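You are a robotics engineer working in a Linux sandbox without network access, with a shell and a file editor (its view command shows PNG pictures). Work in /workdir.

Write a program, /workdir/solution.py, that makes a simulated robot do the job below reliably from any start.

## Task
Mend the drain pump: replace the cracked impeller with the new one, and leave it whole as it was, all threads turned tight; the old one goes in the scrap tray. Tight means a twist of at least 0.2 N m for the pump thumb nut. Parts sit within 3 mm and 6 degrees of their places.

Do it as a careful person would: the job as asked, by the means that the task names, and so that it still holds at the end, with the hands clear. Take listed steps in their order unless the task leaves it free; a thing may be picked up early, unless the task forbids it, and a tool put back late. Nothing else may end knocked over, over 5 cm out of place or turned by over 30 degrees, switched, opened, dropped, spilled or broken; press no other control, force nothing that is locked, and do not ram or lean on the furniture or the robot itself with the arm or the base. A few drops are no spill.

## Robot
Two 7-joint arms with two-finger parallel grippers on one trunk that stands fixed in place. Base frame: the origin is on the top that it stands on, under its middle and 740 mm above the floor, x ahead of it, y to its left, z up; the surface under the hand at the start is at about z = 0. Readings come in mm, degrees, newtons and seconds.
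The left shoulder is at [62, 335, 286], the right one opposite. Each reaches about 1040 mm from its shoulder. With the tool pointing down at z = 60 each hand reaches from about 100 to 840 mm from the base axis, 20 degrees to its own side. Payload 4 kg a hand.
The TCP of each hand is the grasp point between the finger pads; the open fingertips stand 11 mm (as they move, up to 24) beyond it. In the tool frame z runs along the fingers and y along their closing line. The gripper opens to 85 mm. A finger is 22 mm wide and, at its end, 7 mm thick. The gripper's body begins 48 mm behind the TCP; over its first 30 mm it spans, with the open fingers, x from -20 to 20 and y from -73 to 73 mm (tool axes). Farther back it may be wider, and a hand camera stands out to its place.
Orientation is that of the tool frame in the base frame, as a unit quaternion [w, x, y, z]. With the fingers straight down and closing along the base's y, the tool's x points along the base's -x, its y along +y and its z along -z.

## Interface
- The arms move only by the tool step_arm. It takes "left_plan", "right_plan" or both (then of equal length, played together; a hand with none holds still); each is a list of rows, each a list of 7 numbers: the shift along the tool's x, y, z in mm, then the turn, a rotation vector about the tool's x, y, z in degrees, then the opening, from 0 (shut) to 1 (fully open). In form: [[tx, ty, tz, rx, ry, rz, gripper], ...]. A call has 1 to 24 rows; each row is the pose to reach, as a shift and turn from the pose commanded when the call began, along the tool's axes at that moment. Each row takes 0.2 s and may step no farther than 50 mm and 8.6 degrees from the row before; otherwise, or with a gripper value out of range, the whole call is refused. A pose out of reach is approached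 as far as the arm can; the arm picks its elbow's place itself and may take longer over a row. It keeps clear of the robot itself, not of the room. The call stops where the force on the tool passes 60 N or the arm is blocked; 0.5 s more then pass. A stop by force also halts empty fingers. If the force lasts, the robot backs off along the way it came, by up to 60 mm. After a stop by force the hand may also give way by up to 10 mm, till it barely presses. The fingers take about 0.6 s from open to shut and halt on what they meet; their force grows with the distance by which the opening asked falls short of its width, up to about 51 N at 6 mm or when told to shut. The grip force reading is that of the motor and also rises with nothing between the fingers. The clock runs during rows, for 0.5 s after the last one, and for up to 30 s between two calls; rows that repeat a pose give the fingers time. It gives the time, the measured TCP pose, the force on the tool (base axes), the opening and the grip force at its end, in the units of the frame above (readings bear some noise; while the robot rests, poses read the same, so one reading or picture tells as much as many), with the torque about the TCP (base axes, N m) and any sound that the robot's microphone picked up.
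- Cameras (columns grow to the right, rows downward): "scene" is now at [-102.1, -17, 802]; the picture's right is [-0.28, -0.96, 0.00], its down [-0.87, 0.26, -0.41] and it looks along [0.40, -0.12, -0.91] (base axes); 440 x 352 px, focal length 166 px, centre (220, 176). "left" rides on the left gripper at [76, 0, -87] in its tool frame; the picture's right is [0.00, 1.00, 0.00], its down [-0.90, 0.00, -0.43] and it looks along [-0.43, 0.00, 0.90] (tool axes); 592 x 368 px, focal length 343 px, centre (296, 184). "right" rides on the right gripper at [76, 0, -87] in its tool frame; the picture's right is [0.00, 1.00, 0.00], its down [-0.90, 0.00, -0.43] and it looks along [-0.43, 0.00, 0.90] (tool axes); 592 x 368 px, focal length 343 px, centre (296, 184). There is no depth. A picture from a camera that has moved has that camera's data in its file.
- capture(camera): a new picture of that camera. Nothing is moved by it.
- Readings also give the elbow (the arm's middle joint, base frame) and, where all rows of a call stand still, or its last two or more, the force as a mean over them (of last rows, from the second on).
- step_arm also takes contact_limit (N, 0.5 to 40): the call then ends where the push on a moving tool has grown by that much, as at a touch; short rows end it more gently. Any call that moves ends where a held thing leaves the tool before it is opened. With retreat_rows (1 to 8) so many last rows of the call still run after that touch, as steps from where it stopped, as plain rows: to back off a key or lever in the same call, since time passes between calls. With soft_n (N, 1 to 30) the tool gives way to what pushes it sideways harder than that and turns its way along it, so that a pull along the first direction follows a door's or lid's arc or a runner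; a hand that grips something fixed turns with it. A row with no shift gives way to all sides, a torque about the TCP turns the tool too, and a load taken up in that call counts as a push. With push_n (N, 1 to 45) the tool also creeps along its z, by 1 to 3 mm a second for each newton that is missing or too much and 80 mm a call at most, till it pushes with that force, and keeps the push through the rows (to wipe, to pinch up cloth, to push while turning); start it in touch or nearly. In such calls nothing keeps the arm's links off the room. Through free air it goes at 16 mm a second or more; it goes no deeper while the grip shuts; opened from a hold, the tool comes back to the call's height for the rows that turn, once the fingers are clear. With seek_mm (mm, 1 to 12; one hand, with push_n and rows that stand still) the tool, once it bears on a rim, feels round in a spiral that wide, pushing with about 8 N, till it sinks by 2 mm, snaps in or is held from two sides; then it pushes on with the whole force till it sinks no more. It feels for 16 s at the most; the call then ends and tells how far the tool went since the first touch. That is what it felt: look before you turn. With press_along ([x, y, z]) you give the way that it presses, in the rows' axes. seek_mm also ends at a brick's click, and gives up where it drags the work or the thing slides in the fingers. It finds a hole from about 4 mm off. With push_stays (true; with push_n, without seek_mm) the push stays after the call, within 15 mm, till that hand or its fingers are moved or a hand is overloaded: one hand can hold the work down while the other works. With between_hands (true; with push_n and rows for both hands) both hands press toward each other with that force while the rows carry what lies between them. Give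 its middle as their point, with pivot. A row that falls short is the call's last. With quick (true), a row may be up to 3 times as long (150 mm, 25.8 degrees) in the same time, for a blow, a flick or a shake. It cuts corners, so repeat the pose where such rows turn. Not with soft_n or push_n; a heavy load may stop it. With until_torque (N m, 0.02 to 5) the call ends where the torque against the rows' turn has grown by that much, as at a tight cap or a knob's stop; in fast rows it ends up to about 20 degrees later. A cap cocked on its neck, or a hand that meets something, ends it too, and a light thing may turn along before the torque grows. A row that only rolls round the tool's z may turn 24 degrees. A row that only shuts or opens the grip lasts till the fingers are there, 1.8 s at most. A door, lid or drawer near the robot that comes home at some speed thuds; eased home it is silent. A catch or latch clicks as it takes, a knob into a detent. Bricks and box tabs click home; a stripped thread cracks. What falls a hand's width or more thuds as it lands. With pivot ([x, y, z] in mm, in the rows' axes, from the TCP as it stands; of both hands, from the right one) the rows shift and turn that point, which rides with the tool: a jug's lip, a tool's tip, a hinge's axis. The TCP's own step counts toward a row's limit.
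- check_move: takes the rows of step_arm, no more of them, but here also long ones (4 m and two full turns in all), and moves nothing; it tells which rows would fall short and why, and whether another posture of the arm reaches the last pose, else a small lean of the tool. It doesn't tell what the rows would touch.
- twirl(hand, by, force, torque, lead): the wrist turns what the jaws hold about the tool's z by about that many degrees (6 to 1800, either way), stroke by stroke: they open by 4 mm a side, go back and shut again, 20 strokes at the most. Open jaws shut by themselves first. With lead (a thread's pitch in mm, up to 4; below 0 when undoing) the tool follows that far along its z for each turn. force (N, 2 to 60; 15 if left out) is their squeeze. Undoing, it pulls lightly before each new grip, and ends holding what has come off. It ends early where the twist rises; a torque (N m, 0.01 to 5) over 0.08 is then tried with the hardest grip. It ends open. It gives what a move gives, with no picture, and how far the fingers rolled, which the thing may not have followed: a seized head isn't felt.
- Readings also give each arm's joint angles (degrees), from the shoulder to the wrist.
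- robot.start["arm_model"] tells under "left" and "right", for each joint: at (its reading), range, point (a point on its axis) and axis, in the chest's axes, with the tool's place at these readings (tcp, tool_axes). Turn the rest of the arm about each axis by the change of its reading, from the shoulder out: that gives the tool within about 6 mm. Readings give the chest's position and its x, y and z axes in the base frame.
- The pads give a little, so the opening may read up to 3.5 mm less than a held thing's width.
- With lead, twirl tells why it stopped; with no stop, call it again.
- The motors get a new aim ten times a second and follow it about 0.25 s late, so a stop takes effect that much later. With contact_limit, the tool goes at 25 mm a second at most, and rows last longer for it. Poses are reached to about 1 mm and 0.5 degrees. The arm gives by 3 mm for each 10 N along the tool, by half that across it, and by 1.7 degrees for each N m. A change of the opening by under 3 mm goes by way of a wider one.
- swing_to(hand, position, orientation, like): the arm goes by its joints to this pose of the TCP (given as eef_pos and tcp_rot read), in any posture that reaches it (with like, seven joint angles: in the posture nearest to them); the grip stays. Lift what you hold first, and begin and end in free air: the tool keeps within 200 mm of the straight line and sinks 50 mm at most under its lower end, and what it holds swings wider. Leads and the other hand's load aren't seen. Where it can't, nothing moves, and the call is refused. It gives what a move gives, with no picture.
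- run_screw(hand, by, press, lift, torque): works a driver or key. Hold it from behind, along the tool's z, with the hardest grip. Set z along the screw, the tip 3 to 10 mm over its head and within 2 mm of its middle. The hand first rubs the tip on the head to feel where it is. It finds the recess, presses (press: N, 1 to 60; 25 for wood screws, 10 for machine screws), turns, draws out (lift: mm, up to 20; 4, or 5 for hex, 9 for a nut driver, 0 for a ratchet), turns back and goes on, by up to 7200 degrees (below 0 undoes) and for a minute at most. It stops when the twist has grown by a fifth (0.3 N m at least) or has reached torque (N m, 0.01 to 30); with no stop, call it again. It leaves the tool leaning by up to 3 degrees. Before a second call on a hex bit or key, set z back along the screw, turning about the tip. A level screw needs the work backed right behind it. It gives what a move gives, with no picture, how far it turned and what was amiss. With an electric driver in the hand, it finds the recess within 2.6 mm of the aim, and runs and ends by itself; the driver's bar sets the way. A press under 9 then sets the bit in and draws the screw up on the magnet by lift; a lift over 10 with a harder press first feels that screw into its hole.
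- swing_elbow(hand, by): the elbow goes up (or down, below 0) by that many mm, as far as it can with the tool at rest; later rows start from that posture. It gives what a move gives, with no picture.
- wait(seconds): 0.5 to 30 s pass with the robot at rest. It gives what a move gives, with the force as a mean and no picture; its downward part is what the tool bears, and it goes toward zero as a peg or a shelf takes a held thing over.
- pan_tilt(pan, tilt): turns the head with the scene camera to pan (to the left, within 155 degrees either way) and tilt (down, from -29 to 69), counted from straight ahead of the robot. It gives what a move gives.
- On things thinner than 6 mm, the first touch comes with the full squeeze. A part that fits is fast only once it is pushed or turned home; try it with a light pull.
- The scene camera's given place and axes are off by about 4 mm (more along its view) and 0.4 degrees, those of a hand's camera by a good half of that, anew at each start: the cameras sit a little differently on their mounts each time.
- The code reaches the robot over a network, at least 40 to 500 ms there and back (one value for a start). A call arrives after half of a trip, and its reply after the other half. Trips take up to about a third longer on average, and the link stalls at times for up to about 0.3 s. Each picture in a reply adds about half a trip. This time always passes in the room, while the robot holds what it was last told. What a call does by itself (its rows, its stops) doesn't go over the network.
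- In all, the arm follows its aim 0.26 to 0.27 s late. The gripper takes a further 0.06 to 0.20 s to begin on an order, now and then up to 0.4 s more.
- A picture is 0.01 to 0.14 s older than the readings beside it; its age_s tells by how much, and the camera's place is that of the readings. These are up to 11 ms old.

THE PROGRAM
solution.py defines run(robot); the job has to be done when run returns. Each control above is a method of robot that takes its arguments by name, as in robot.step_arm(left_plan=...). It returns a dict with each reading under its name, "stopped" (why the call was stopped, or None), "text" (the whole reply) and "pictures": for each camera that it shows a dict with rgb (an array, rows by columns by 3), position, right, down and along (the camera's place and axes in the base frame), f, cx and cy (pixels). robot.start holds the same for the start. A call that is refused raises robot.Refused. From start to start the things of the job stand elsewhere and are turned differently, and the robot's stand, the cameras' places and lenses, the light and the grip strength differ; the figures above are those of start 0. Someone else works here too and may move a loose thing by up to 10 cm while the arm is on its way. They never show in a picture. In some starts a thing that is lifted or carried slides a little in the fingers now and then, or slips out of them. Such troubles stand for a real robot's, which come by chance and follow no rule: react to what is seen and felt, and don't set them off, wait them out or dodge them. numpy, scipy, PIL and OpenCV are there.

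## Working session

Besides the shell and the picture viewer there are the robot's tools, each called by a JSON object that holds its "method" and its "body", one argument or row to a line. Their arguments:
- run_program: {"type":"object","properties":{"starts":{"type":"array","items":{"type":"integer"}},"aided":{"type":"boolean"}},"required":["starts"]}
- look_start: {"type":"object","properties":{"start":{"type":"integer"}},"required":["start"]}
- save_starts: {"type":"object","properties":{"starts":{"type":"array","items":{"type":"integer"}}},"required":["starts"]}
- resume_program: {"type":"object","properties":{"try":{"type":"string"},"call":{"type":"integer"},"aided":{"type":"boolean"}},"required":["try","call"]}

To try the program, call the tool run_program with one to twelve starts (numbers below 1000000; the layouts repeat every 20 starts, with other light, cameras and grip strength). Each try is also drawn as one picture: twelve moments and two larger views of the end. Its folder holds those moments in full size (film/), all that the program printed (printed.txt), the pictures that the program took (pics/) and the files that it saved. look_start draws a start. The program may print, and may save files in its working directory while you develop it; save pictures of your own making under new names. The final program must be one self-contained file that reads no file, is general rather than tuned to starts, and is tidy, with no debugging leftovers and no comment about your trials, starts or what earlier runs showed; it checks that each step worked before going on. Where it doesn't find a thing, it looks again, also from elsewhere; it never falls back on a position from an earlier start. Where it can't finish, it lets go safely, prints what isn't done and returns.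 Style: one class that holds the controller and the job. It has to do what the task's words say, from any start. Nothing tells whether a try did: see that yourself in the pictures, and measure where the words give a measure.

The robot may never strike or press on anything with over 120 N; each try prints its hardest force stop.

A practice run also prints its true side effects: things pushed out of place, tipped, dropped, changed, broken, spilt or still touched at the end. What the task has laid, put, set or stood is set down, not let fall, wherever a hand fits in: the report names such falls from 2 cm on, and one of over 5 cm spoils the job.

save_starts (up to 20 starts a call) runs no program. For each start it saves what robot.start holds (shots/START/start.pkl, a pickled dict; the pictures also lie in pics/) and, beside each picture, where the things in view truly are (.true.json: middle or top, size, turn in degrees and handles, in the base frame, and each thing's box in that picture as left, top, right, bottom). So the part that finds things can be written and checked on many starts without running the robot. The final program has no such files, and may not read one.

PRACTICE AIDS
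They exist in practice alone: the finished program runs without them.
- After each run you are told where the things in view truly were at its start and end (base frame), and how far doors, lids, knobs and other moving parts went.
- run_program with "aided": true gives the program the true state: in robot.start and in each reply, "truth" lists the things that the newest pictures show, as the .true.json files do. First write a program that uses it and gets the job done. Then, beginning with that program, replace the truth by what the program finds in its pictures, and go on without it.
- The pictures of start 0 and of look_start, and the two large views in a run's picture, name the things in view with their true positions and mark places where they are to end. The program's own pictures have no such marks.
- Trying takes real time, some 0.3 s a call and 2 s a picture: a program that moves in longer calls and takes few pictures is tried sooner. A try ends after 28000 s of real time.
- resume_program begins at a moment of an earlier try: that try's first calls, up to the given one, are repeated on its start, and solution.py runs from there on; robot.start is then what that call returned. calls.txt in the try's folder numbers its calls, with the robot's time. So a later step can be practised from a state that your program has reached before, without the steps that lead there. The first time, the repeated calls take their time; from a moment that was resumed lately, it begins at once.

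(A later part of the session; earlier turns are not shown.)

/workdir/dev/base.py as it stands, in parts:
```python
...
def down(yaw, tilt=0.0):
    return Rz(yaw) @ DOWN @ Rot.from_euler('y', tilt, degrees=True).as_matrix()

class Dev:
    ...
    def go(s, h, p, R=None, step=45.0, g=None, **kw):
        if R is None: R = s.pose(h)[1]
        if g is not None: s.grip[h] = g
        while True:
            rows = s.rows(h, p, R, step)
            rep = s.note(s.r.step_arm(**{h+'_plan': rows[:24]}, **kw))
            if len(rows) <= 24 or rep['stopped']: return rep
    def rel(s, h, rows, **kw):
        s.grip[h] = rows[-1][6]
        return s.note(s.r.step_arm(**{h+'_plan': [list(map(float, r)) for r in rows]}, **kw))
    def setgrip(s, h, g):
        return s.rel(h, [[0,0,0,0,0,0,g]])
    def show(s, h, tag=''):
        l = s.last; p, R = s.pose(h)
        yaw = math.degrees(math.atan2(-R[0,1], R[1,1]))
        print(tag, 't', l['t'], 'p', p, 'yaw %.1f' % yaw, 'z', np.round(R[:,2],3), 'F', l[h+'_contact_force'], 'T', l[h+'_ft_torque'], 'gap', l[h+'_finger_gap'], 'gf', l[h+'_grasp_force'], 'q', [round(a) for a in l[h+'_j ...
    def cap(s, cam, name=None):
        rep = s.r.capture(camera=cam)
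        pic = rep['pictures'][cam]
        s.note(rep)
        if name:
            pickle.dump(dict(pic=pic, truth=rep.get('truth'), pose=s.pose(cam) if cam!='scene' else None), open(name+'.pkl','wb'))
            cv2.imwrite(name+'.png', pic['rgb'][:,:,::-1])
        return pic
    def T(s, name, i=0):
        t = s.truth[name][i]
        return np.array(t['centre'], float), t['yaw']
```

```bash
cd /workdir/runs/003_start0; ls . film pics; cat printed.txt | cut -c1-600 | head -70; cat calls.txt | head -40
```

```text
.:
calls.txt
film
film.png
imp_a.pkl
imp_a.png
imp_b.pkl
imp_b.png
imp_c.pkl
imp_c.png
leaf_a.pkl
leaf_a.png
leaf_b.pkl
leaf_b.png
leaf_c.pkl
leaf_c.png
leaf_d.pkl
leaf_d.png
pics
printed.txt
pump_a.pkl
pump_a.png
pump_b.pkl
pump_b.png
pump_c.pkl
pump_c.png
pump_y-135.pkl
pump_y-135.png
pump_y-180.pkl
pump_y-180.png
pump_y-45.pkl
pump_y-45.png
pump_y-90.pkl
pump_y-90.png
solution.py

film:
00_0s.png
01_5s.png
02_5s.png
03_10s.png
04_16s.png
05_16s.png
06_21s.png
07_21s.png
08_27s.png
09_33s.png
10_33s.png
11_33s.png

pics:
000_left.json
000_left.png
000_right.json
000_right.png
000_scene.json
000_scene.png
004_left.json
004_left.png
005_left.json
005_left.png
008_left.json
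008_left.png
010_left.json
010_left.png
012_left.json
012_left.png
015_left.json
015_left.png
017_left.json
017_left.png
020_left.json
020_left.png
023_left.json
023_left.png
026_left.json
026_left.png
028_left.json
028_left.png
030_left.json
030_left.png
035_left.json
035_left.png
037_left.json
037_left.png
040_left.json
040_left.png
[{'name': 'drain pump motor', 'centre': [253.0, 8.0, 42.0], 'size': [120.0, 90.0, 84.0], 'yaw': -86.0, 'tilt': 0, 'foot_top_z': [0.0, 84.0]}, {'name': 'new impeller', 'centre': [291.0, 319.0, 9.0], 'size': [40.0, 40.0, 18.0], 'yaw': 57.0, 'tilt': 0, 'foot_top_z': [0.0, 18.0]}, {'name': 'pump cover', 'centre': [238.0, 7.0, 82.0], 'size': [114.0, 86.0, 48.0], 'yaw': -86.0, 'tilt': 0, 'foot_top_z': [58.0, 106.0]}, {'name': 'pump thumb nut', 'centre': [250.0, 56.0, 84.0], 'size': [26.0, 26.0, 24.0], 'yaw': -86.0, 'tilt': 0, 'foot_top_z': [72.0, 96.0]}, {'name': 'pump thumb nut', 'centre': [256.0, 
dict_keys(['stopped', 'text', 't', 'left_eef_pos', 'left_tcp_rot', 'left_contact_force', 'left_ft_torque', 'left_finger_gap', 'left_grasp_force', 'left_joint angles', 'left_elbow', 'right_eef_pos', 'right_tcp_rot', 'right_contact_force', 'right_ft_torque', 'right_finger_gap', 'right_grasp_force', 'right_joint angles', 'right_elbow', "left joints allow a turn about the tool's z of", 'chest position', 'chest axes', 'head pan, tilt', 'truth', 'pictures'])
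t: 1.0
left_eef_pos: [298.7, 159.5, 329.3]
left_tcp_rot: [0.001, 0.0, 1.0, 0.001]
left_contact_force: [0.3, -0.2, 0.5]
left_ft_torque: [-0.01, -0.03, 0.01]
left_finger_gap: 85.1
left_grasp_force: 0.1
left_joint angles: [18.0, -1.5, -16.8, 103.9, -0.3, 77.6, 145.3]
left_elbow: [50.3, 338.7, 706.0]
right_eef_pos: [442.0, -126.1, 336.7]
right_tcp_rot: [0.0, 0.0, 1.0, 0.0]
right_contact_force: [-0.5, -0.2, 0.5]
right_ft_torque: [0.0, 0.04, 0.01]
right_finger_gap: 85.2
right_grasp_force: 0.1
right_joint angles: [4.8, 20.0, -33.7, 80.1, 11.0, 83.2, 141.8]
right_elbow: [200.6, -324.0, 684.6]
left joints allow a turn about the tool's z of: [30.0, -320.0]
chest position: [0.1, -0.1, 285.8]
chest axes: [[1.0, 0.0, 0.0], [0.0, 1.0, 0.0], [0.0, 0.0, 1.0]]
head pan, tilt: [-16.3, 65.7]
 t 1.0 p [298.7 159.5 329.3] yaw 0.0 z [ 0.002  0.002 -1.   ] F [0.3, -0.2, 0.5] T [-0.01, -0.03, 0.01] gap 85.1 gf 0.1 q [18, -2, -17, 104, 0, 78, 145] stop None
 t 4.8 p [401.2  13.7 288.9] yaw -0.0 z [-0.002  0.002 -1.   ] F [-0.6, 0.8, 0.9] T [-0.02, -0.01, 0.01] gap 85.1 gf 0.0 q [29, 24, -20, 81, 8, 77, 130] stop None
dict_keys(['stopped', 'text', 'taken', 'truth', 'pictures'])
taken
 t 6.7 p [380.2  14.6 251.7] yaw -0.0 z [ 0.347 -0.002 -0.938] F [0.3, -0.3, 0.7] T [0.0, 0.03, 0.01] gap 85.1 gf 0.1 q [42, 16, -18, 104, 28, 53, 106] stop None
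 t 8.4 p [419.5 110.8 215.1] yaw -0.1 z [ 0.339  0.002 -0.941] F [0.5, -0.1, 0.6] T [0.02, 0.02, -0.02] gap 85.1 gf 0.1 q [28, 13, -15, 115, 26, 41, 120] stop None
 t 10.2 p [420.5 -60.5 215.2] yaw 0.2 z [ 0.344  0.006 -0.939] F [-0.2, -0.4, 0.1] T [0.04, -0.04, -0.04] gap 85.1 gf 0.0 q [47, 28, -15, 92, 30, 54, 104] stop None
 t 12.1 p [253.4   8.  199.6] yaw -0.0 z [ 0.004 -0.008 -1.   ] F [-0.1, 0.1, 0.2] T [-0.01, 0.03, 0.01] gap 85.1 gf 0.1 q [40, 18, -24, 108, 9, 55, 112] stop None
 t 13.7 p [252.3   7.8 139. ] yaw 0.1 z [-0.004 -0.002 -1.   ] F [0.1, -0.9, 0.4] T [0.0, -0.02, -0.02] gap 85.1 gf 0.1 q [42, 24, -22, 114, 12, 45, 108] stop None
 t 15.5 p [272.3   7.8 140.3] yaw -0.1 z [-0.422 -0.002 -0.907] F [0.7, -1.2, 0.5] T [0.06, 0.02, -0.01] gap 85.1 gf 0.0 q [24, 38, -30, 97, -1, 65, 130] stop None
 t 17.3 p [254.2   8.4 141. ] yaw 0.2 z [-0.006  0.006 -1.   ] F [-0.1, -0.1, -0.2] T [0.02, 0.02, -0.03] gap 85.1 gf 0.1 q [41, 24, -23, 113, 13, 46, 108] stop None
 t 19.2 p [252.9   7.6 140.2] yaw -45.2 z [ 0.004 -0.002 -1.   ] F [-0.5, 0.0, 0.1] T [0.0, 0.02, 0.01] gap 85.1 gf 0.1 q [33, 26, -35, 113, 21, 46, 145] stop None
 t 21.4 p [252.6   8.5 138.6] yaw -90.2 z [-0.    -0.003 -1.   ] F [-0.5, -0.1, -0.8] T [-0.03, 0.04, -0.01] gap 85.1 gf 0.1 q [20, 34, -57, 113, 36, 52, 175] stop None
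 t 23.9 p [252.4   8.5 140.7] yaw -132.8 z [-0.003  0.003 -1.   ] F [-0.1, 0.0, 0.0] T [-0.01, -0.01, -0.02] gap 85.1 gf 0.2 q [21, 89, -120, 113, 76, 117, 175] stop None
 t 25.1 p [251.2   8.8 140.6] yaw -133.5 z [ 0.001  0.003 -1.   ] F [0.3, 0.1, 0.4] T [0.03, 0.03, -0.03] gap 85.1 gf 0.0 q [21, 89, -120, 113, 76, 117, 175] stop None
 t 27.2 p [252.7   7.6 200.6] yaw -89.7 z [ 0.001  0.001 -1.   ] F [-0.6, 0.0, -0.1] T [-0.02, -0.04, 0.03] gap 85.1 gf 0.1 q [13, 67, -108, 107, 62, 99, 143] stop None
 t 29.3 p [268.3 144.3 199.6] yaw -50.8 z [ 0.004  0.    -1.   ] F [-0.2, -0.2, -0.3] T [0.03, -0.06, -0.02] gap 85.1 gf 0.0 q [-12, 62, -114, 123, 54, 92, 113] stop stopped in row 7 (left hand): the arm was blocked (upper arm on something outside); the commanded pose is now the measured one
 t 30.3 p [264.3 146.7 193.3] yaw -49.8 z [ 0.007  0.001 -1.   ] F [-0.7, 0.0, 0.3] T [0.01, 0.0, 0.0] gap 85.1 gf 0.1 q [-12, 61, -113, 124, 54, 91, 111] stop stopped in row 2 (left hand): the arm was blocked (upper arm on something outside); the commanded pose is now the measured one
 t 31.6 p [263.8 151.2 188.1] yaw -48.5 z [-0.001  0.022 -1.   ] F [1.2, 0.2, 0.2] T [0.01, 0.03, 0.01] gap 85.1 gf 0.1 q [-12, 61, -112, 124, 54, 91, 110] stop stopped in row 2 (left hand): the arm was blocked (upper arm on something outside); the commanded pose is now the measured one
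 t 32.9 p [259.6 151.9 182.7] yaw -48.3 z [ 0.014  0.007 -1.   ] F [0.3, 0.3, 0.2] T [0.0, 0.0, 0.02] gap 85.1 gf 0.1 q [-12, 61, -112, 126, 55, 90, 108] stop stopped in row 2 (left hand): the arm was blocked (upper arm on something outside); the commanded pose is now the measured one
1 1.0 s step_arm
2 3.0 s step_arm
3 4.8 s step_arm
4 5.0 s capture
5 5.2 s capture
6 6.7 s step_arm
7 6.8 s capture
8 8.4 s step_arm
9 8.6 s capture
10 10.2 s step_arm
11 10.3 s capture
12 12.1 s step_arm
13 12.5 s capture
14 13.7 s step_arm
15 13.9 s capture
16 15.5 s step_arm
17 15.7 s capture
18 17.3 s step_arm
19 19.2 s step_arm
20 19.4 s capture
21 21.4 s step_arm
22 21.6 s capture
23 23.9 s step_arm
24 24.1 s capture
25 25.1 s step_arm
26 25.2 s capture
27 27.2 s step_arm
28 29.3 s step_arm
29 30.3 s step_arm
30 30.5 s capture
31 31.6 s step_arm
32 31.8 s capture
33 32.9 s step_arm
34 33.1 s capture
```

View /workdir/runs/003_start0/film.png

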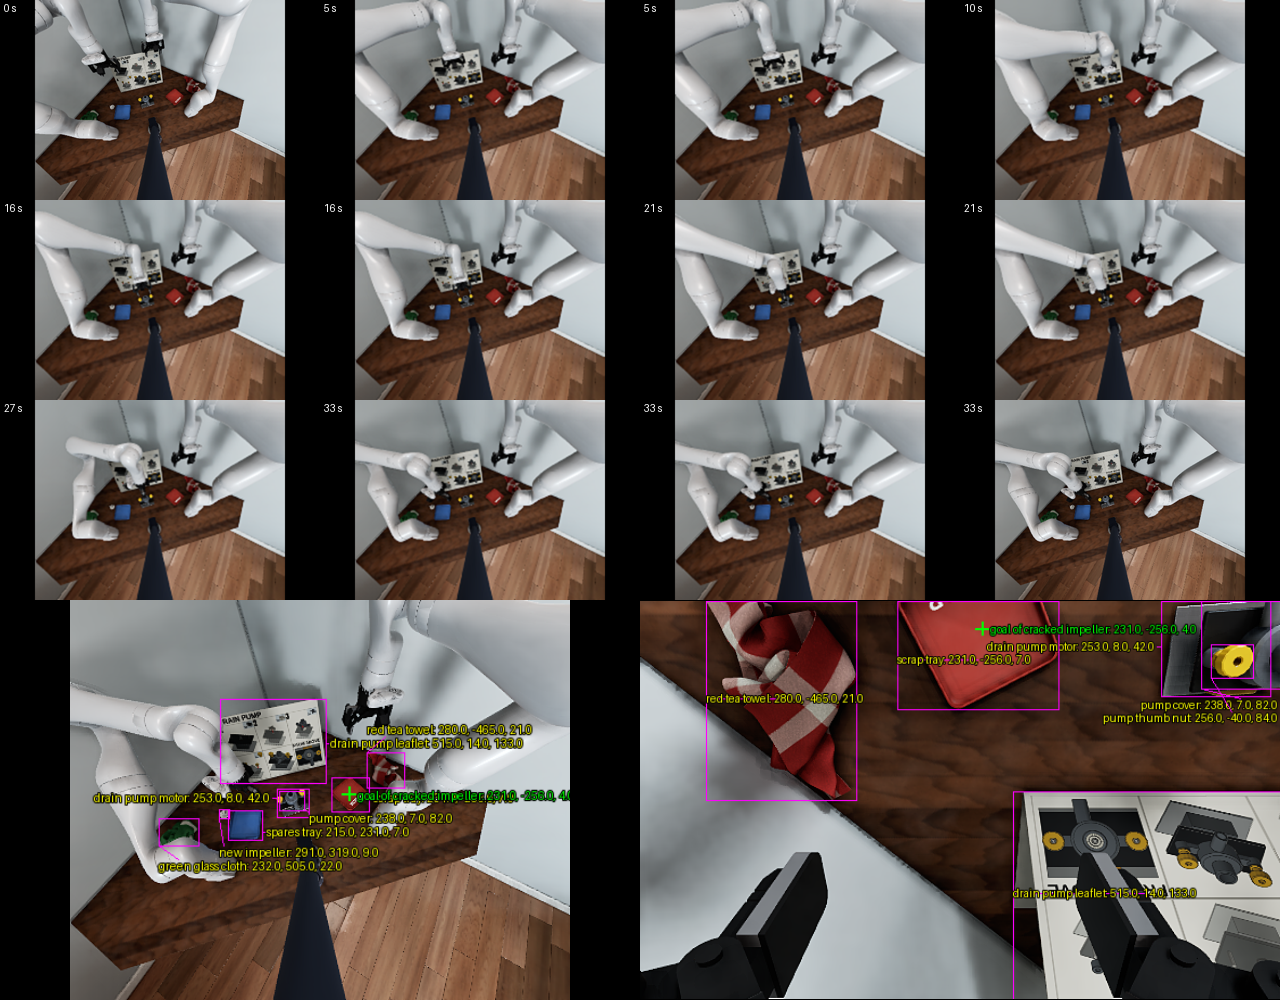

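```bash
cd /workdir; cat > dev/mont.py <<'EOF'
import sys
from PIL import Image
# usage: mont.py out cols scale [rot180] files...
out,cols,sc=sys.argv[1],int(sys.argv[2]),float(sys.argv[3]); fs=sys.argv[4:]
rot=fs[0]=='rot'
if rot: fs=fs[1:]
ims=[Image.open(f).convert('RGB') for f in fs]
ims=[(i.rotate(180) if rot else i).resize((int(i.width*sc),int(i.height*sc)),Image.LANCZOS) for i in ims]
w=max(i.width for i in ims);h=max(i.height for i in ims)
M=Image.new('RGB',(w*cols,h*((len(ims)+cols-1)//cols)))
for k,i in enumerate(ims): M.paste(i,((k%cols)*w,(k//cols)*h))
M.save(out)
EOF
cd runs/003_start0; python3 ../../dev/mont.py /workdir/pics/m1.png 2 1.5 rot leaf_a.png leaf_b.png leaf_c.png leaf_d.png;  python3 ../../dev/mont.py /workdir/pics/m2.png 2 1.5 pump_a.png pump_b.png pump_c.png pump_y-45.png pump_y-90.png pump_y-135.png
```

```text
(no output)
```

View /workdir/pics/m1.png

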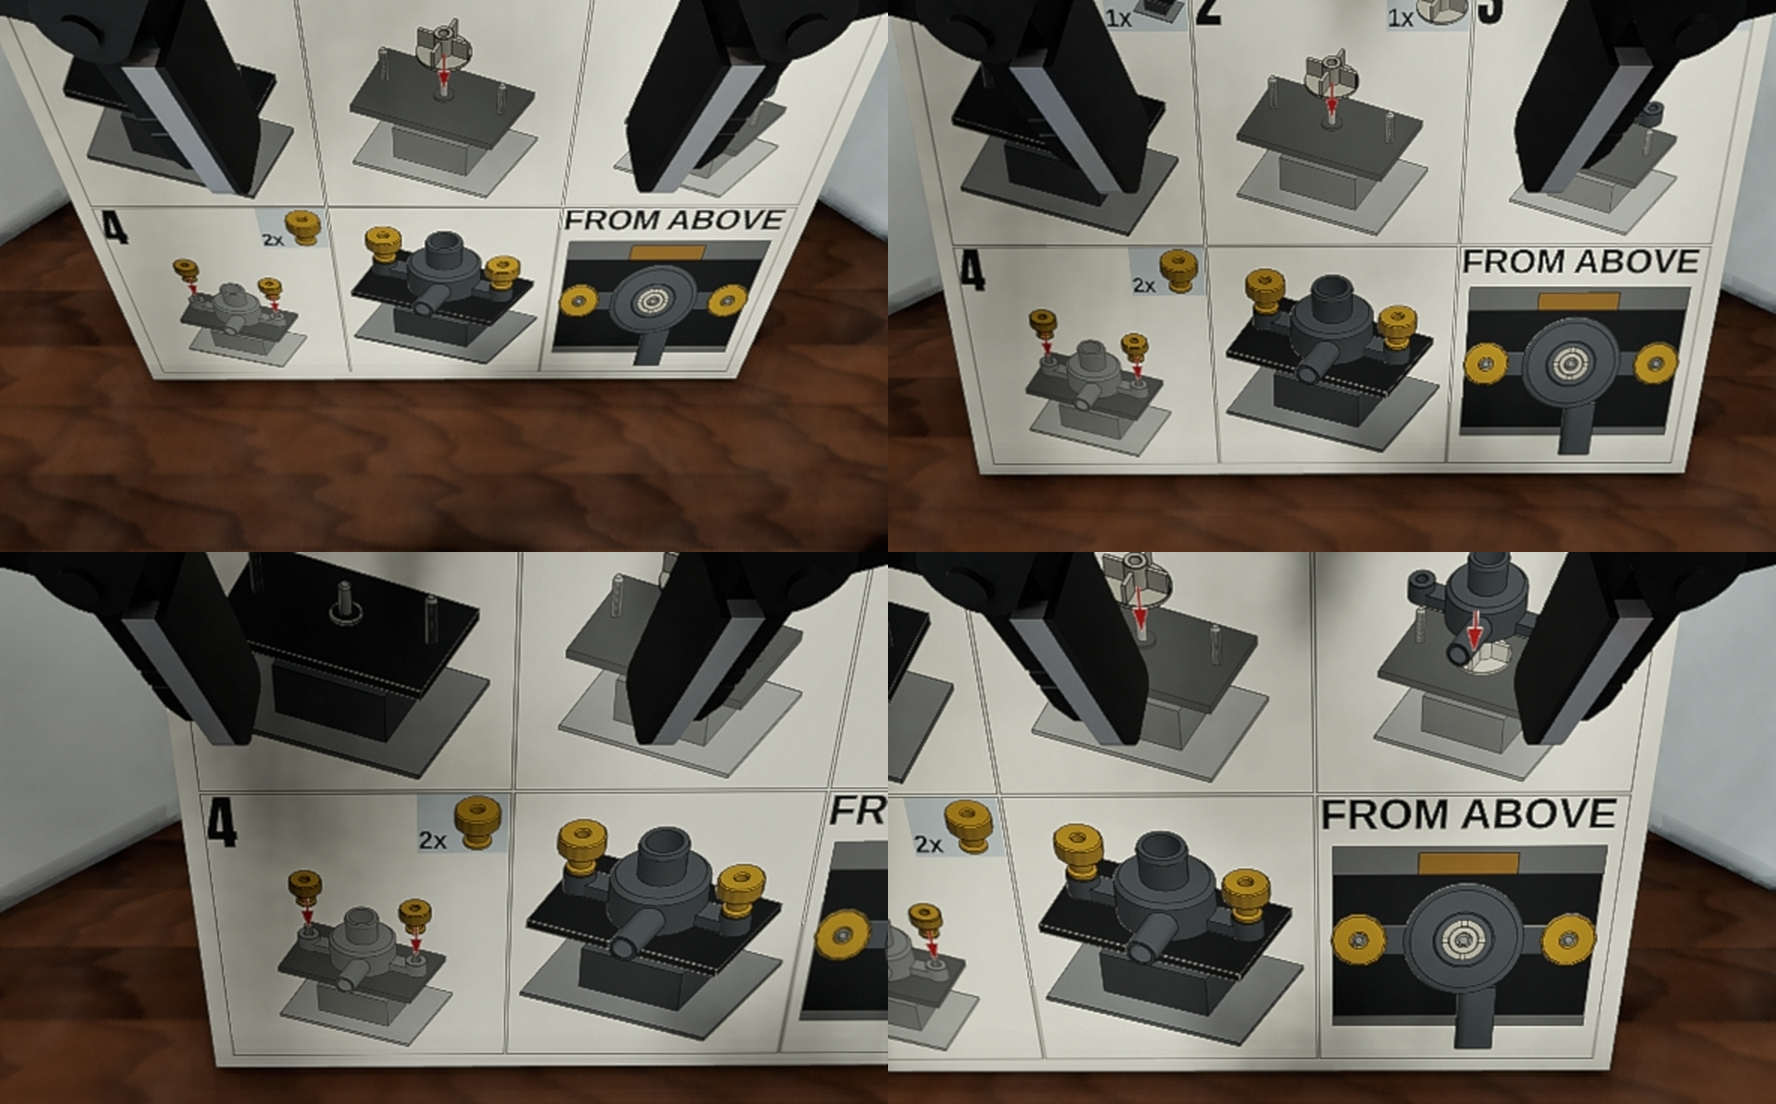

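View /workdir/pics/m2.png

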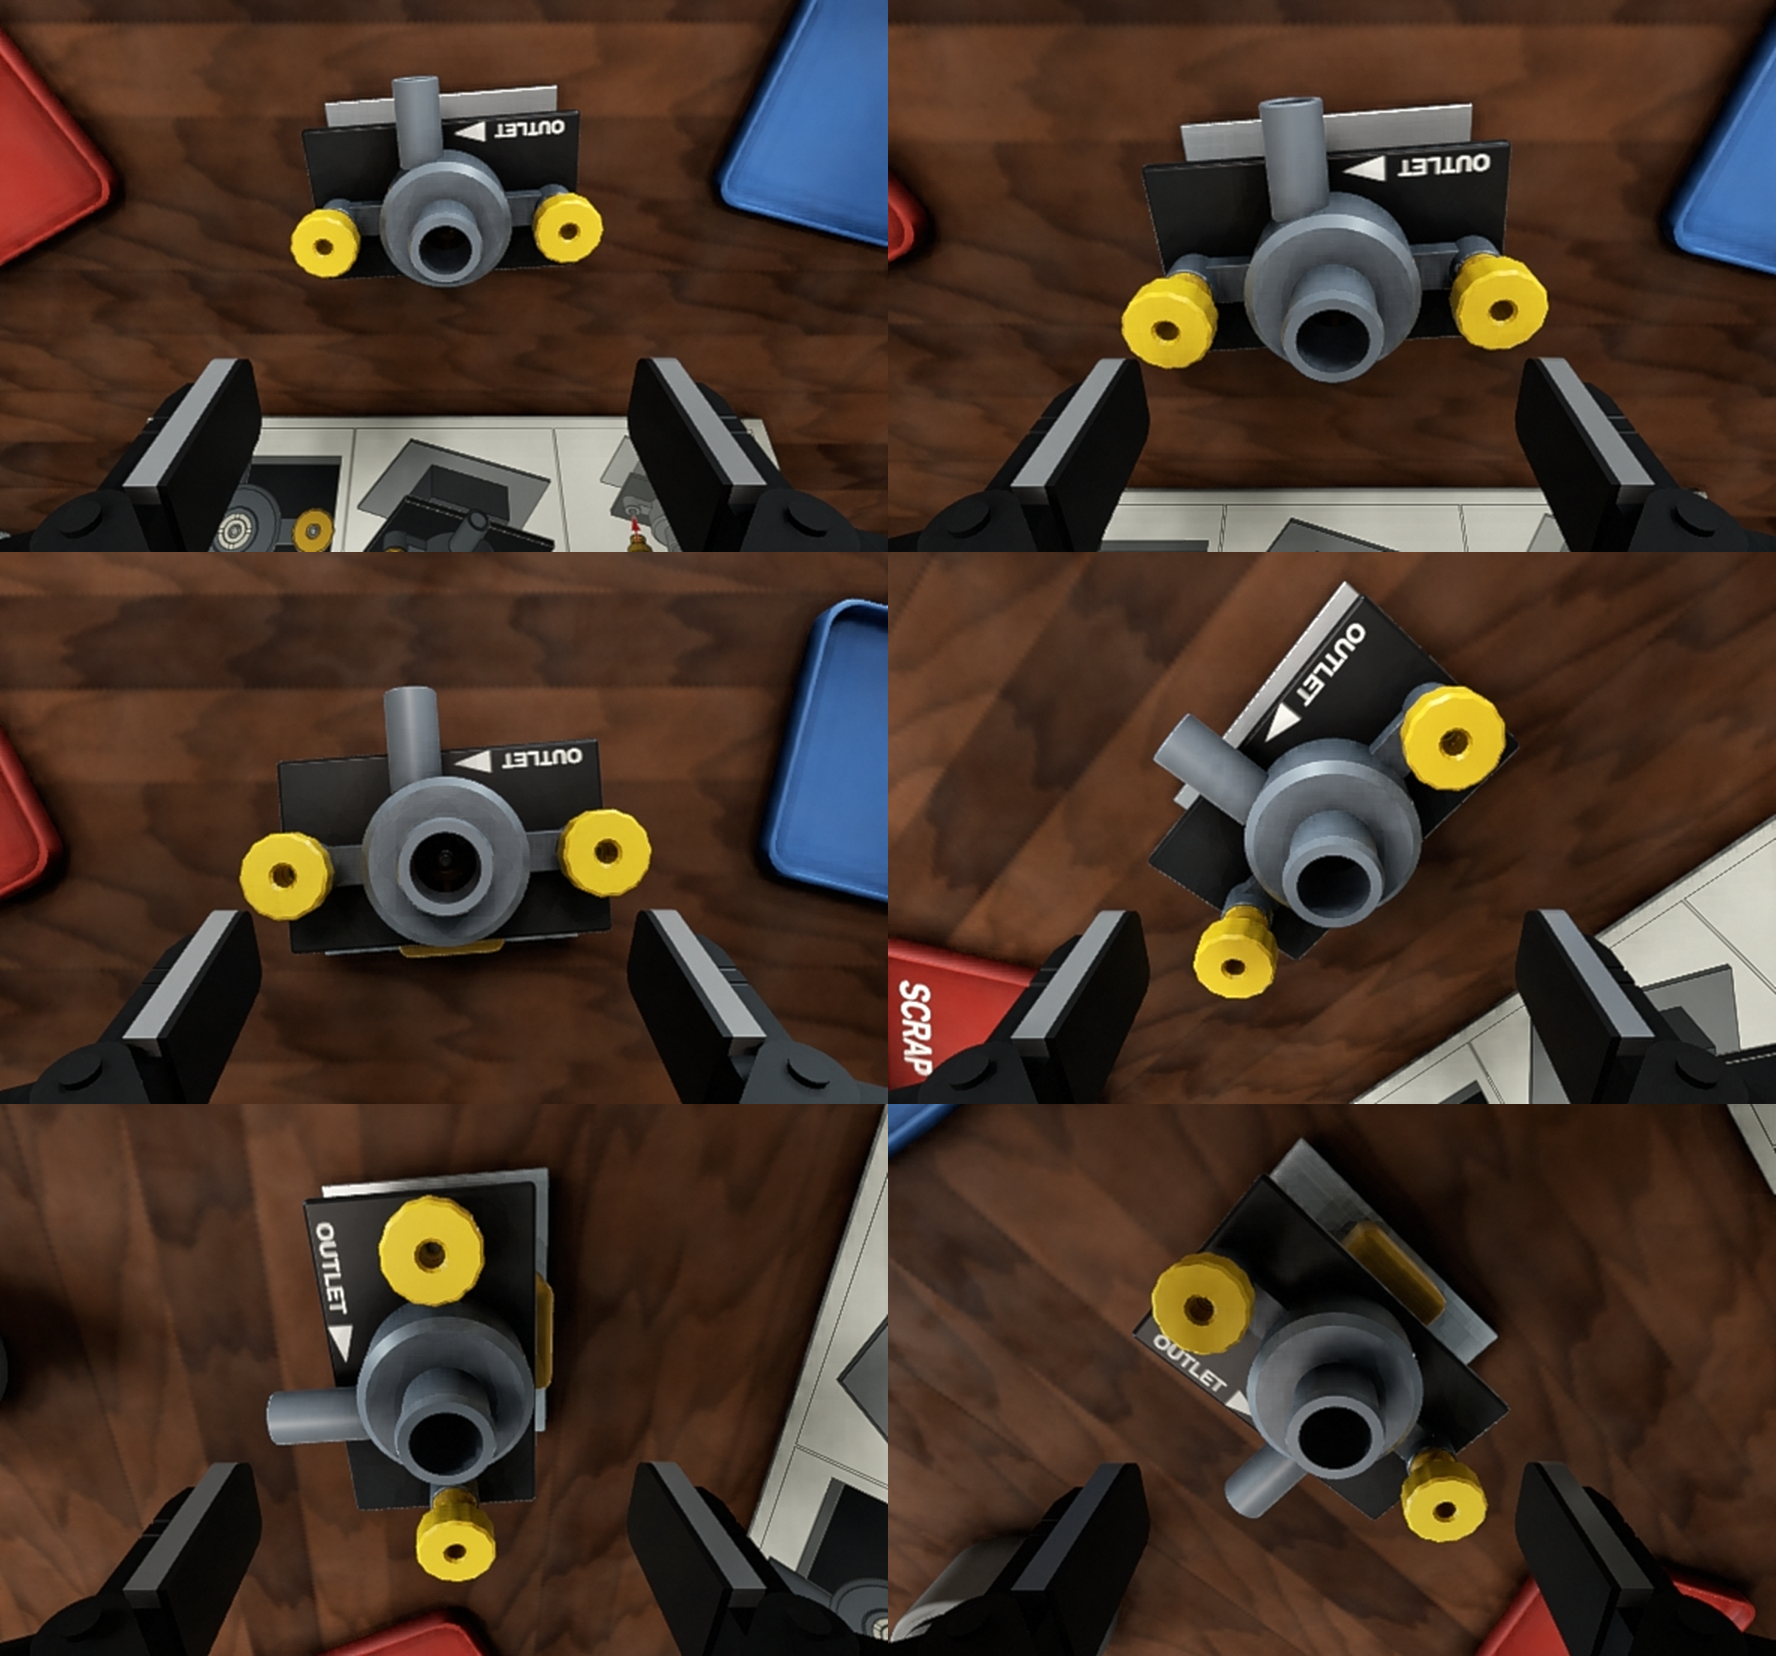

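```bash
cd /workdir; cat > dev/chk1.py <<'EOF'
import pickle,glob,numpy as np
from scipy.spatial.transform import Rotation as Rot
np.set_printoptions(precision=2,suppress=True)
for f in sorted(glob.glob('runs/003_start0/*.pkl')):
    d=pickle.load(open(f,'rb')); p,R=d['pose']; c=d['pic']
    C=np.stack([c['right'],c['down'],c['along']],1)
    print(f[-16:], R.T@(c['position']-p), (R.T@C)[:,2]*1000,(R.T@C)[:,0]*1000,c['f'],c['age_s'])
for i in range(6):
    s=pickle.load(open(f'shots/{i}/start.pkl','rb'))
    for h in ('left','right'):
        w,x,y,z=s[h+'_tcp_rot'];R=Rot.from_quat([x,y,z,w]).as_matrix();p=np.array(s[h+'_eef_pos']);c=s['pictures'][h]
        C=np.stack([c['right'],c['down'],c['along']],1)
        print(i,h,R.T@(c['position']-p), (R.T@C)[:,2]*1000,(R.T@C)[:,0]*1000,c['f'])
EOF
python3 dev/chk1.py; cat runs/003_start0/pics/004_left.json; python3 -c "
import pickle
d=pickle.load(open('/workdir/runs/003_start0/pump_b.pkl','rb'));print(d['truth'])"
```

```text
start0/imp_a.pkl [ 75.92   0.17 -87.99] [-430.79    1.45  902.45] [  -0.3  1000.08   -1.64] 343.2 0.025
start0/imp_b.pkl [ 75.78   0.16 -87.81] [-430.62    1.31  902.58] [ -0.08 999.96  -1.58] 343.2 0.03
start0/imp_c.pkl [ 75.84   0.1  -87.73] [-431.27    1.75  902.25] [  0.61 999.99  -1.66] 343.2 0.039
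tart0/leaf_a.pkl [ 75.98   0.98 -87.85] [-433.5    -1.5   901.13] [  -0.5 1000.     1.4] 343.2 0.03
tart0/leaf_b.pkl [ 75.51   0.15 -87.61] [-432.9     0.02  901.34] [  -1.74 1000.     -0.82] 343.2 0.048
tart0/leaf_c.pkl [ 75.64  -0.33 -87.73] [-432.27    0.53  901.77] [  -0.37 1000.01   -0.81] 343.2 0.038
tart0/leaf_d.pkl [ 75.23   0.42 -87.89] [-431.46   -3.24  902.13] [  -1.11 1000.      3.13] 343.2 0.035
tart0/pump_a.pkl [ 74.75  -0.2  -87.8 ] [-427.99    3.32  903.82] [   0.3 1000.    -3.5] 343.2 0.041
tart0/pump_b.pkl [ 75.65   0.38 -87.6 ] [-432.41    0.44  901.68] [  -1.1 1000.    -1. ] 343.2 0.026
tart0/pump_c.pkl [ 75.29  -0.01 -88.06] [-430.2     1.8   902.78] [  -0.22 1000.     -2.07] 343.2 0.05
0/pump_y-135.pkl [ 75.4   -0.21 -87.82] [-426.56    2.23  904.5 ] [ -0.56 999.98  -2.67] 343.2 0.047
0/pump_y-180.pkl [ 75.7  -0.  -88. ] [-427.76    0.15  903.88] [   1.73 1000.03    0.66] 343.2 0.036
t0/pump_y-45.pkl [ 75.9    0.32 -87.68] [-431.47   -0.81  902.1 ] [  -4.4  1000.01   -1.25] 343.2 0.05
t0/pump_y-90.pkl [ 75.95  -0.02 -88.02] [-430.05    1.42  902.82] [   0.73 1000.     -1.2 ] 343.2 0.043
0 left [ 75.6   0.1 -87.9] [-432.1    0.1  901.9] [  -0.2 1000.    -0.3] 343.2
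0 right [ 75.    0.8 -87.1] [-431.7    0.3  902.1] [  -0.5 1000.    -0.6] 343.2
1 left [ 75.52   0.15 -87.55] [-429.7     0.84  902.96] [  -0.3 1000.    -1.1] 343.2
1 right [ 75.03  -0.2  -87.05] [-429.9     1.9   902.86] [   0.3 1000.    -2. ] 343.2
2 left [ 75.8  -0.2 -87.7] [-429.4    0.6  903.1] [   0.4 1000.    -0.5] 343.2
2 right [ 76.6  -0.1 -86.9] [-430.     0.5  902.9] [  -0.3 1000.    -0.7] 343.2
3 left [ 75.5   0.2 -88.1] [-432.3   -1.4  901.7] [  -1.4 1000.     0.9] 343.2
3 right [ 74.93  -0.77 -86.85] [-431.2     0.1   902.27] [  -0.6 1000.    -0.3] 343.2
4 left [ 75.9   0.1 -88.1] [-430.4    0.6  902.6] [  -0.2 1000.    -0.8] 343.2
4 right [ 76.7   0.8 -86.7] [-431.     0.9  902.4] [   0.2 1000.    -0.9] 343.2
5 left [ 76.1  -0.2 -87.7] [-430.    -0.4  902.9] [  -1. 1000.    0.] 343.2
5 right [ 76.8  -0.4 -86.8] [-430.8    0.4  902.5] [  -1.3 1000.    -1.1] 343.2
{"position": [325.5, 14.3, 376.9], "right": [0.0008, 1.0, 0.0012], "down": [0.9022, -0.0012, 0.4314], "along": [0.4314, 0.0008, -0.9022], "f": 343.2, "cx": 296.0, "cy": 184.0, "age_s": 0.048}[{'name': 'drain pump motor', 'centre': [253.0, 8.0, 42.0], 'size': [120.0, 90.0, 84.0], 'yaw': -86.0, 'tilt': 0, 'foot_top_z': [0.0, 84.0]}, {'name': 'new impeller', 'centre': [291.0, 319.0, 9.0], 'size': [40.0, 40.0, 18.0], 'yaw': 57.0, 'tilt': 0, 'foot_top_z': [0.0, 18.0]}, {'name': 'pump cover', 'centre': [238.0, 7.0, 82.0], 'size': [114.0, 86.0, 48.0], 'yaw': -86.0, 'tilt': 0, 'foot_top_z': [58.0, 106.0]}, {'name': 'pump thumb nut', 'centre': [250.0, 56.0, 84.0], 'size': [26.0, 26.0, 24.0], 'yaw': -86.0, 'tilt': 0, 'foot_top_z': [72.0, 96.0]}, {'name': 'pump thumb nut', 'centre': [256.0, -40.0, 84.0], 'size': [26.0, 26.0, 24.0], 'yaw': -86.0, 'tilt': 0, 'foot_top_z': [72.0, 96.0]}, {'name': 'cracked impeller',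 'centre': [253.0, 8.0, 69.0], 'size': [40.0, 40.0, 18.0], 'yaw': -86.0, 'tilt': 0, 'foot_top_z': [60.0, 78.0]}, {'name': 'pmp scrap', 'top': [231.0, -256.0, 4.0], 'size': [124.0, 124.0], 'yaw': -63.0}, {'name': 'drain pump leaflet', 'centre': [515.0, 14.0, 133.0], 'size': [420.0, 193.0, 265.0], 'yaw': -90.0, 'tilt': 0, 'foot_top_z': [0.0, 265.0]}, {'name': 'spares tray', 'centre': [215.0, 231.0, 7.0], 'size': [130.0, 130.0, 14.0], 'yaw': -104.0, 'tilt': 0, 'foot_top_z': [0.0, 14.0]}, {'name': 'scrap tray', 'centre': [231.0, -256.0, 7.0], 'size': [130.0, 130.0, 14.0], 'yaw': -63.0, 'tilt': 0, 'foot_top_z': [0.0, 14.0]}, {'name': 'red tea towel', 'centre': [280.0, -465.0, 21.0], 'corners': [[167.0, -522.0, 1.0], [381.0, -503.0, 1.0], [419.0, -414.0, 1.0], [154.0, -469.0, 1.0]], 'top_z': 60.0, 'own_corners': [[154.0, -469.0, 1.0], [245.0, -515.0, 1.0], [419.0, -414.0, 1.0], [310.0, -511.0, 23.0]], 'lies_open': 0.19}]
```

```bash
cd /workdir; cat > dev/e2.py <<'EOF'
def run(robot):
    s = Dev(robot)
    m, yaw = s.T('drain pump motor')
    h = 'left'
    rep = s.go('right', [300, -330, 340], down(0))
    n, _ = s.T('new impeller')
    s.go(h, [n[0], n[1], 250], down(60)); s.show(h)
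    s.go(h, [n[0], n[1], 45], down(60)); s.show(h); s.cap(h, 'imp_a')
    s.go(h, [n[0]+15, n[1]+26, 40], down(60, 25)); s.show(h); s.cap(h, 'imp_b')
    s.go(h, [n[0]+20, n[1]+35, 40], down(60, 35)); s.show(h); s.cap(h, 'imp_d')
    s.go(h, [n[0], n[1], 35], down(60, -25)); s.show(h); s.cap(h, 'imp_c')
    s.go(h, [n[0], n[1], 100], down(60)); s.show(h)
    s.go(h, [340, 150, 100], down(60)); s.show(h)
    for g in (1.0, 0.75, 0.55, 0.45, 0.3, 0.15, 0.0):
        s.go(h, [340, 150, 32], down(60), g=g)
        s.setgrip(h, g)
        s.cap(h, 'fing%d' % (g*100))
        s.rel(h, [[0,0,3*i,0,0,0,g] for i in range(1,10)], contact_limit=2.0); s.show(h, 'touch %.2f' % g)
    s.go(h, [340, 150, 170], down(60), g=1.0)
    s.go(h, [m[0], m[1], 150], down(0)); s.show(h)
    s.go(h, [m[0]-20, m[1]+20, 125], down(0, -30)); s.show(h); s.cap(h, 'side_a')
    s.go(h, [m[0], m[1], 150], down(0)); s.show(h)
    s.go(h, [m[0], m[1], 150], down(90)); s.show(h); s.cap(h, 'pump_y90')
    s.go(h, [m[0], m[1], 150], down(180)); s.show(h); s.cap(h, 'pump_y180')
    s.go(h, [m[0], m[1], 150], down(90)); s.show(h)
EOF
cat dev/base.py dev/e2.py > solution.py
```

```text
(no output)
```

{"method": "run_program", "body": {
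  "starts": [0],
  "aided": true
}}

```text
start 0: the program ran to its end; ended at 66 s after 50 calls; force stops 0; side effects: none; picture: runs/004_start0/film.png
truly, at the start (base frame, mm): drain pump motor middle [253.0, 8.0, 42.0], turned -86.0 degrees; new impeller middle [291.0, 319.0, 9.0], turned 57.0 degrees; pump cover middle [238.0, 7.0, 82.0], turned -86.0 degrees; pump thumb nut middle [250.0, 56.0, 84.0], turned -86.0 degrees; pump thumb nut middle [256.0, -40.0, 84.0], turned -86.0 degrees; cracked impeller middle [253.0, 8.0, 69.0], turned -86.0 degrees; pmp scrap top [231.0, -256.0, 4.0], turned -63.0 degrees; drain pump leaflet middle [515.0, 14.0, 133.0], turned -90.0 degrees; spares tray middle [215.0, 231.0, 7.0], turned -104.0 degrees; scrap tray middle [231.0, -256.0, 7.0], turned -63.0 degrees
truly, at the end (base frame, mm): drain pump motor middle [253.0, 8.0, 42.0], turned -86.0 degrees; new impeller middle [291.0, 319.0, 9.0], turned 57.0 degrees; pump cover middle [238.0, 7.0, 82.0], turned -86.0 degrees; pump thumb nut middle [250.0, 56.0, 84.0], turned -86.0 degrees; pump thumb nut middle [256.0, -40.0, 84.0], turned -86.0 degrees; cracked impeller middle [253.0, 8.0, 69.0], turned -86.0 degrees; pmp scrap top [231.0, -256.0, 4.0], turned -63.0 degrees; drain pump leaflet middle [515.0, 14.0, 133.0], turned -90.0 degrees; spares tray middle [215.0, 231.0, 7.0], turned -104.0 degrees; scrap tray middle [231.0, -256.0, 7.0], turned -63.0 degrees; red tea towel middle [280.0, -465.0, 21.0], its own corners [[154.0, -469.0, 1.0], [245.0, -515.0, 1.0], [419.0, -414.0, 1.0], [310.0, -511.0, 23.0]], 19% lying open
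f 0.0 q [20, 36, -17, 128, 30, 20, 57] stop stopped in row 5 (left hand): the force on the tool changed by as much as was asked; the commanded pose now lies on the row's line, as far along as the tool got
touch 0.45 t 36.3 p [340.5 150.2  22.8] yaw 60.4 z [-0.002 -0.004 -1.   ] F [0.9, 0.7, 1.1] T [0.02, 0.02, 0.03] gap 38.6 gf 0.3 q [19, 36, -17, 128, 30, 20, 57] stop stopped in row 5 (left hand): the force on the tool changed by as much as was asked; the commanded pose now lies on the row's line, as far along as the tool got
touch 0.30 t 40.5 p [340.5 149.6  24. ] yaw 60.0 z [ 0.004 -0.007 -1.   ] F [-0.7, -0.8, 0.8] T [0.01, -0.01, 0.01] gap 25.3 gf 0.4 q [20, 36, -17, 128, 31, 20, 57] stop stopped in row 4 (left hand): the force on the tool changed by as much as was asked; the commanded pose now lies on the row's line, as far along as the tool got
touch 0.15 t 44.7 p [339.7 150.9  24.4] yaw 60.0 z [-0.     0.004 -1.   ] F [-0.9, -0.4, 0.7] T [-0.01, 0.0, -0.02] gap 12.1 gf 0.1 q [20, 36, -18, 127, 30, 21, 57] stop stopped in row 4 (left hand): the force on the tool changed by as much as was asked; the commanded pose now lies on the row's line, as far along as the tool got
touch 0.00 t 48.9 p [339.3 150.1  23.9] yaw 60.0 z [-0.     0.004 -1.   ] F [-0.2, 1.1, 0.8] T [0.02, 0.01, 0.0] gap 0.0 gf 38.1 q [20, 36, -18, 127, 30, 21, 57] stop stopped in row 5 (left hand): the force on the tool changed by as much as was asked; the commanded pose now lies on the row's line, as far along as the tool got
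 t 52.7 p [252.3   8.7 149.1] yaw -0.1 z [-0.002  0.006 -1.   ] F [0.3, -0.1, -0.2] T [0.03, -0.01, -0.01] gap 85.2 gf 0.0 q [24, 30, -48, 112, 28, 51, 92] stop None
 t 54.4 p [233.5  27.7 125.3] yaw 0.1 z [ 0.5   -0.005 -0.866] F [0.0, -0.1, -0.4] T [0.02, 0.03, -0.03] gap 85.2 gf 0.0 q [72, 24, -18, 130, 60, 44, 40] stop None
 t 56.6 p [253.    8.7 150.1] yaw 0.2 z [ 0.006  0.002 -1.   ] F [0.1, -1.1, -1.1] T [0.01, 0.03, -0.01] gap 85.2 gf 0.1 q [25, 29, -47, 112, 28, 51, 93] stop None
 t 59.7 p [252.8   7.8 149.6] yaw 90.0 z [-0.004  0.001 -1.   ] F [-0.2, 1.3, 0.0] T [-0.04, 0.04, -0.02] gap 85.2 gf 0.0 q [41, 23, -24, 112, 12, 47, 18] stop None
 t 63.0 p [252.8   8.1 150.5] yaw 179.9 z [-0.    -0.004 -1.   ] F [0.0, -0.1, -0.5] T [-0.01, 0.03, 0.03] gap 85.2 gf 0.1 q [57, 21, -2, 113, 1, 46, -59] stop None
 t 66.4 p [252.7   7.4 149.7] yaw 89.8 z [ 0.  0. -1.] F [0.3, 0.3, 0.9] T [-0.01, 0.02, 0.0] gap 85.2 gf 0.1 q [40, 23, -24, 113, 13, 47, 18] stop None
```

```bash
cd /workdir/runs/004_start0; cut -c1-170 printed.txt | head -14; python3 ../../dev/mont.py /workdir/pics/m1.png 2 1.5 imp_a.png imp_b.png imp_c.png imp_d.png side_a.png pump_y180.png
```

```text
 t 5.3 p [290.9 319.3 250. ] yaw 59.7 z [-0.002 -0.001 -1.   ] F [0.7, -0.4, 0.7] T [-0.03, 0.03, -0.01] gap 85.1 gf 0.2 q [1, -6, -1, 124, 0, 63, 118] stop None
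 t 8.3 p [292.2 319.2  44.7] yaw 60.3 z [-0.003  0.005 -1.   ] F [-0.3, -0.2, -0.5] T [0.03, -0.04, 0.01] gap 85.1 gf 0.1 q [-3, 26, -8, 145, 21, 10, 95] stop None
 t 10.2 p [305.6 344.9  40.6] yaw 60.0 z [-0.205 -0.372 -0.905] F [0.1, 0.8, 0.3] T [0.01, 0.02, 0.0] gap 85.1 gf 0.0 q [-48, 43, -35, 127, 10, 35, 128] stop None
 t 11.6 p [304.4 346.1  42. ] yaw 59.7 z [-0.242 -0.415 -0.877] F [0.5, -0.1, 0.5] T [0.02, 0.02, -0.02] gap 85.1 gf 0.1 q [-50, 45, -36, 124, 10, 40, 130] stop stopped i
 t 14.0 p [299.2 331.5  37.8] yaw 60.0 z [ 0.01   0.022 -1.   ] F [0.0, -0.9, -0.4] T [0.0, -0.01, 0.02] gap 85.1 gf 0.1 q [-5, 28, -7, 145, 33, 8, 85] stop None
 t 15.4 p [291.  319.3 100.4] yaw 60.0 z [ 0.009  0.005 -1.   ] F [0.0, -0.2, -0.1] T [-0.05, 0.03, 0.0] gap 85.1 gf 0.0 q [-22, 16, -29, 141, 19, 26, 96] stop None
 t 17.7 p [339.6 150.9 101.1] yaw 59.9 z [-0.002 -0.004 -1.   ] F [0.8, 0.7, -0.3] T [0.05, -0.02, -0.01] gap 85.1 gf 0.1 q [11, 26, -28, 124, 20, 35, 67] stop None
touch 1.00 t 23.1 p [339.1 148.2  11. ] yaw 59.8 z [-0.002 -0.004 -1.   ] F [-0.8, -0.2, 1.5] T [0.02, -0.04, 0.04] gap 85.1 gf 0.7 q [22, 38, -15, 128, 31, 18, 57] stop 
touch 0.75 t 27.7 p [340.5 150.6  17.9] yaw 60.0 z [-0.     0.004 -1.   ] F [-0.5, 0.3, 1.1] T [-0.03, -0.03, 0.03] gap 64.5 gf 0.0 q [21, 37, -16, 128, 31, 19, 57] stop 
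touch 0.55 t 32.1 p [339.  149.5  21.4] yaw 59.8 z [-0.     0.004 -1.   ] F [-1.1, 1.0, 0.6] T [-0.04, 0.01, 0.02] gap 47.2 gf 0.0 q [20, 36, -17, 128, 30, 20, 57] stop s
touch 0.45 t 36.3 p [340.5 150.2  22.8] yaw 60.4 z [-0.002 -0.004 -1.   ] F [0.9, 0.7, 1.1] T [0.02, 0.02, 0.03] gap 38.6 gf 0.3 q [19, 36, -17, 128, 30, 20, 57] stop sto
touch 0.30 t 40.5 p [340.5 149.6  24. ] yaw 60.0 z [ 0.004 -0.007 -1.   ] F [-0.7, -0.8, 0.8] T [0.01, -0.01, 0.01] gap 25.3 gf 0.4 q [20, 36, -17, 128, 31, 20, 57] stop 
touch 0.15 t 44.7 p [339.7 150.9  24.4] yaw 60.0 z [-0.     0.004 -1.   ] F [-0.9, -0.4, 0.7] T [-0.01, 0.0, -0.02] gap 12.1 gf 0.1 q [20, 36, -18, 127, 30, 21, 57] stop 
touch 0.00 t 48.9 p [339.3 150.1  23.9] yaw 60.0 z [-0.     0.004 -1.   ] F [-0.2, 1.1, 0.8] T [0.02, 0.01, 0.0] gap 0.0 gf 38.1 q [20, 36, -18, 127, 30, 21, 57] stop sto
```

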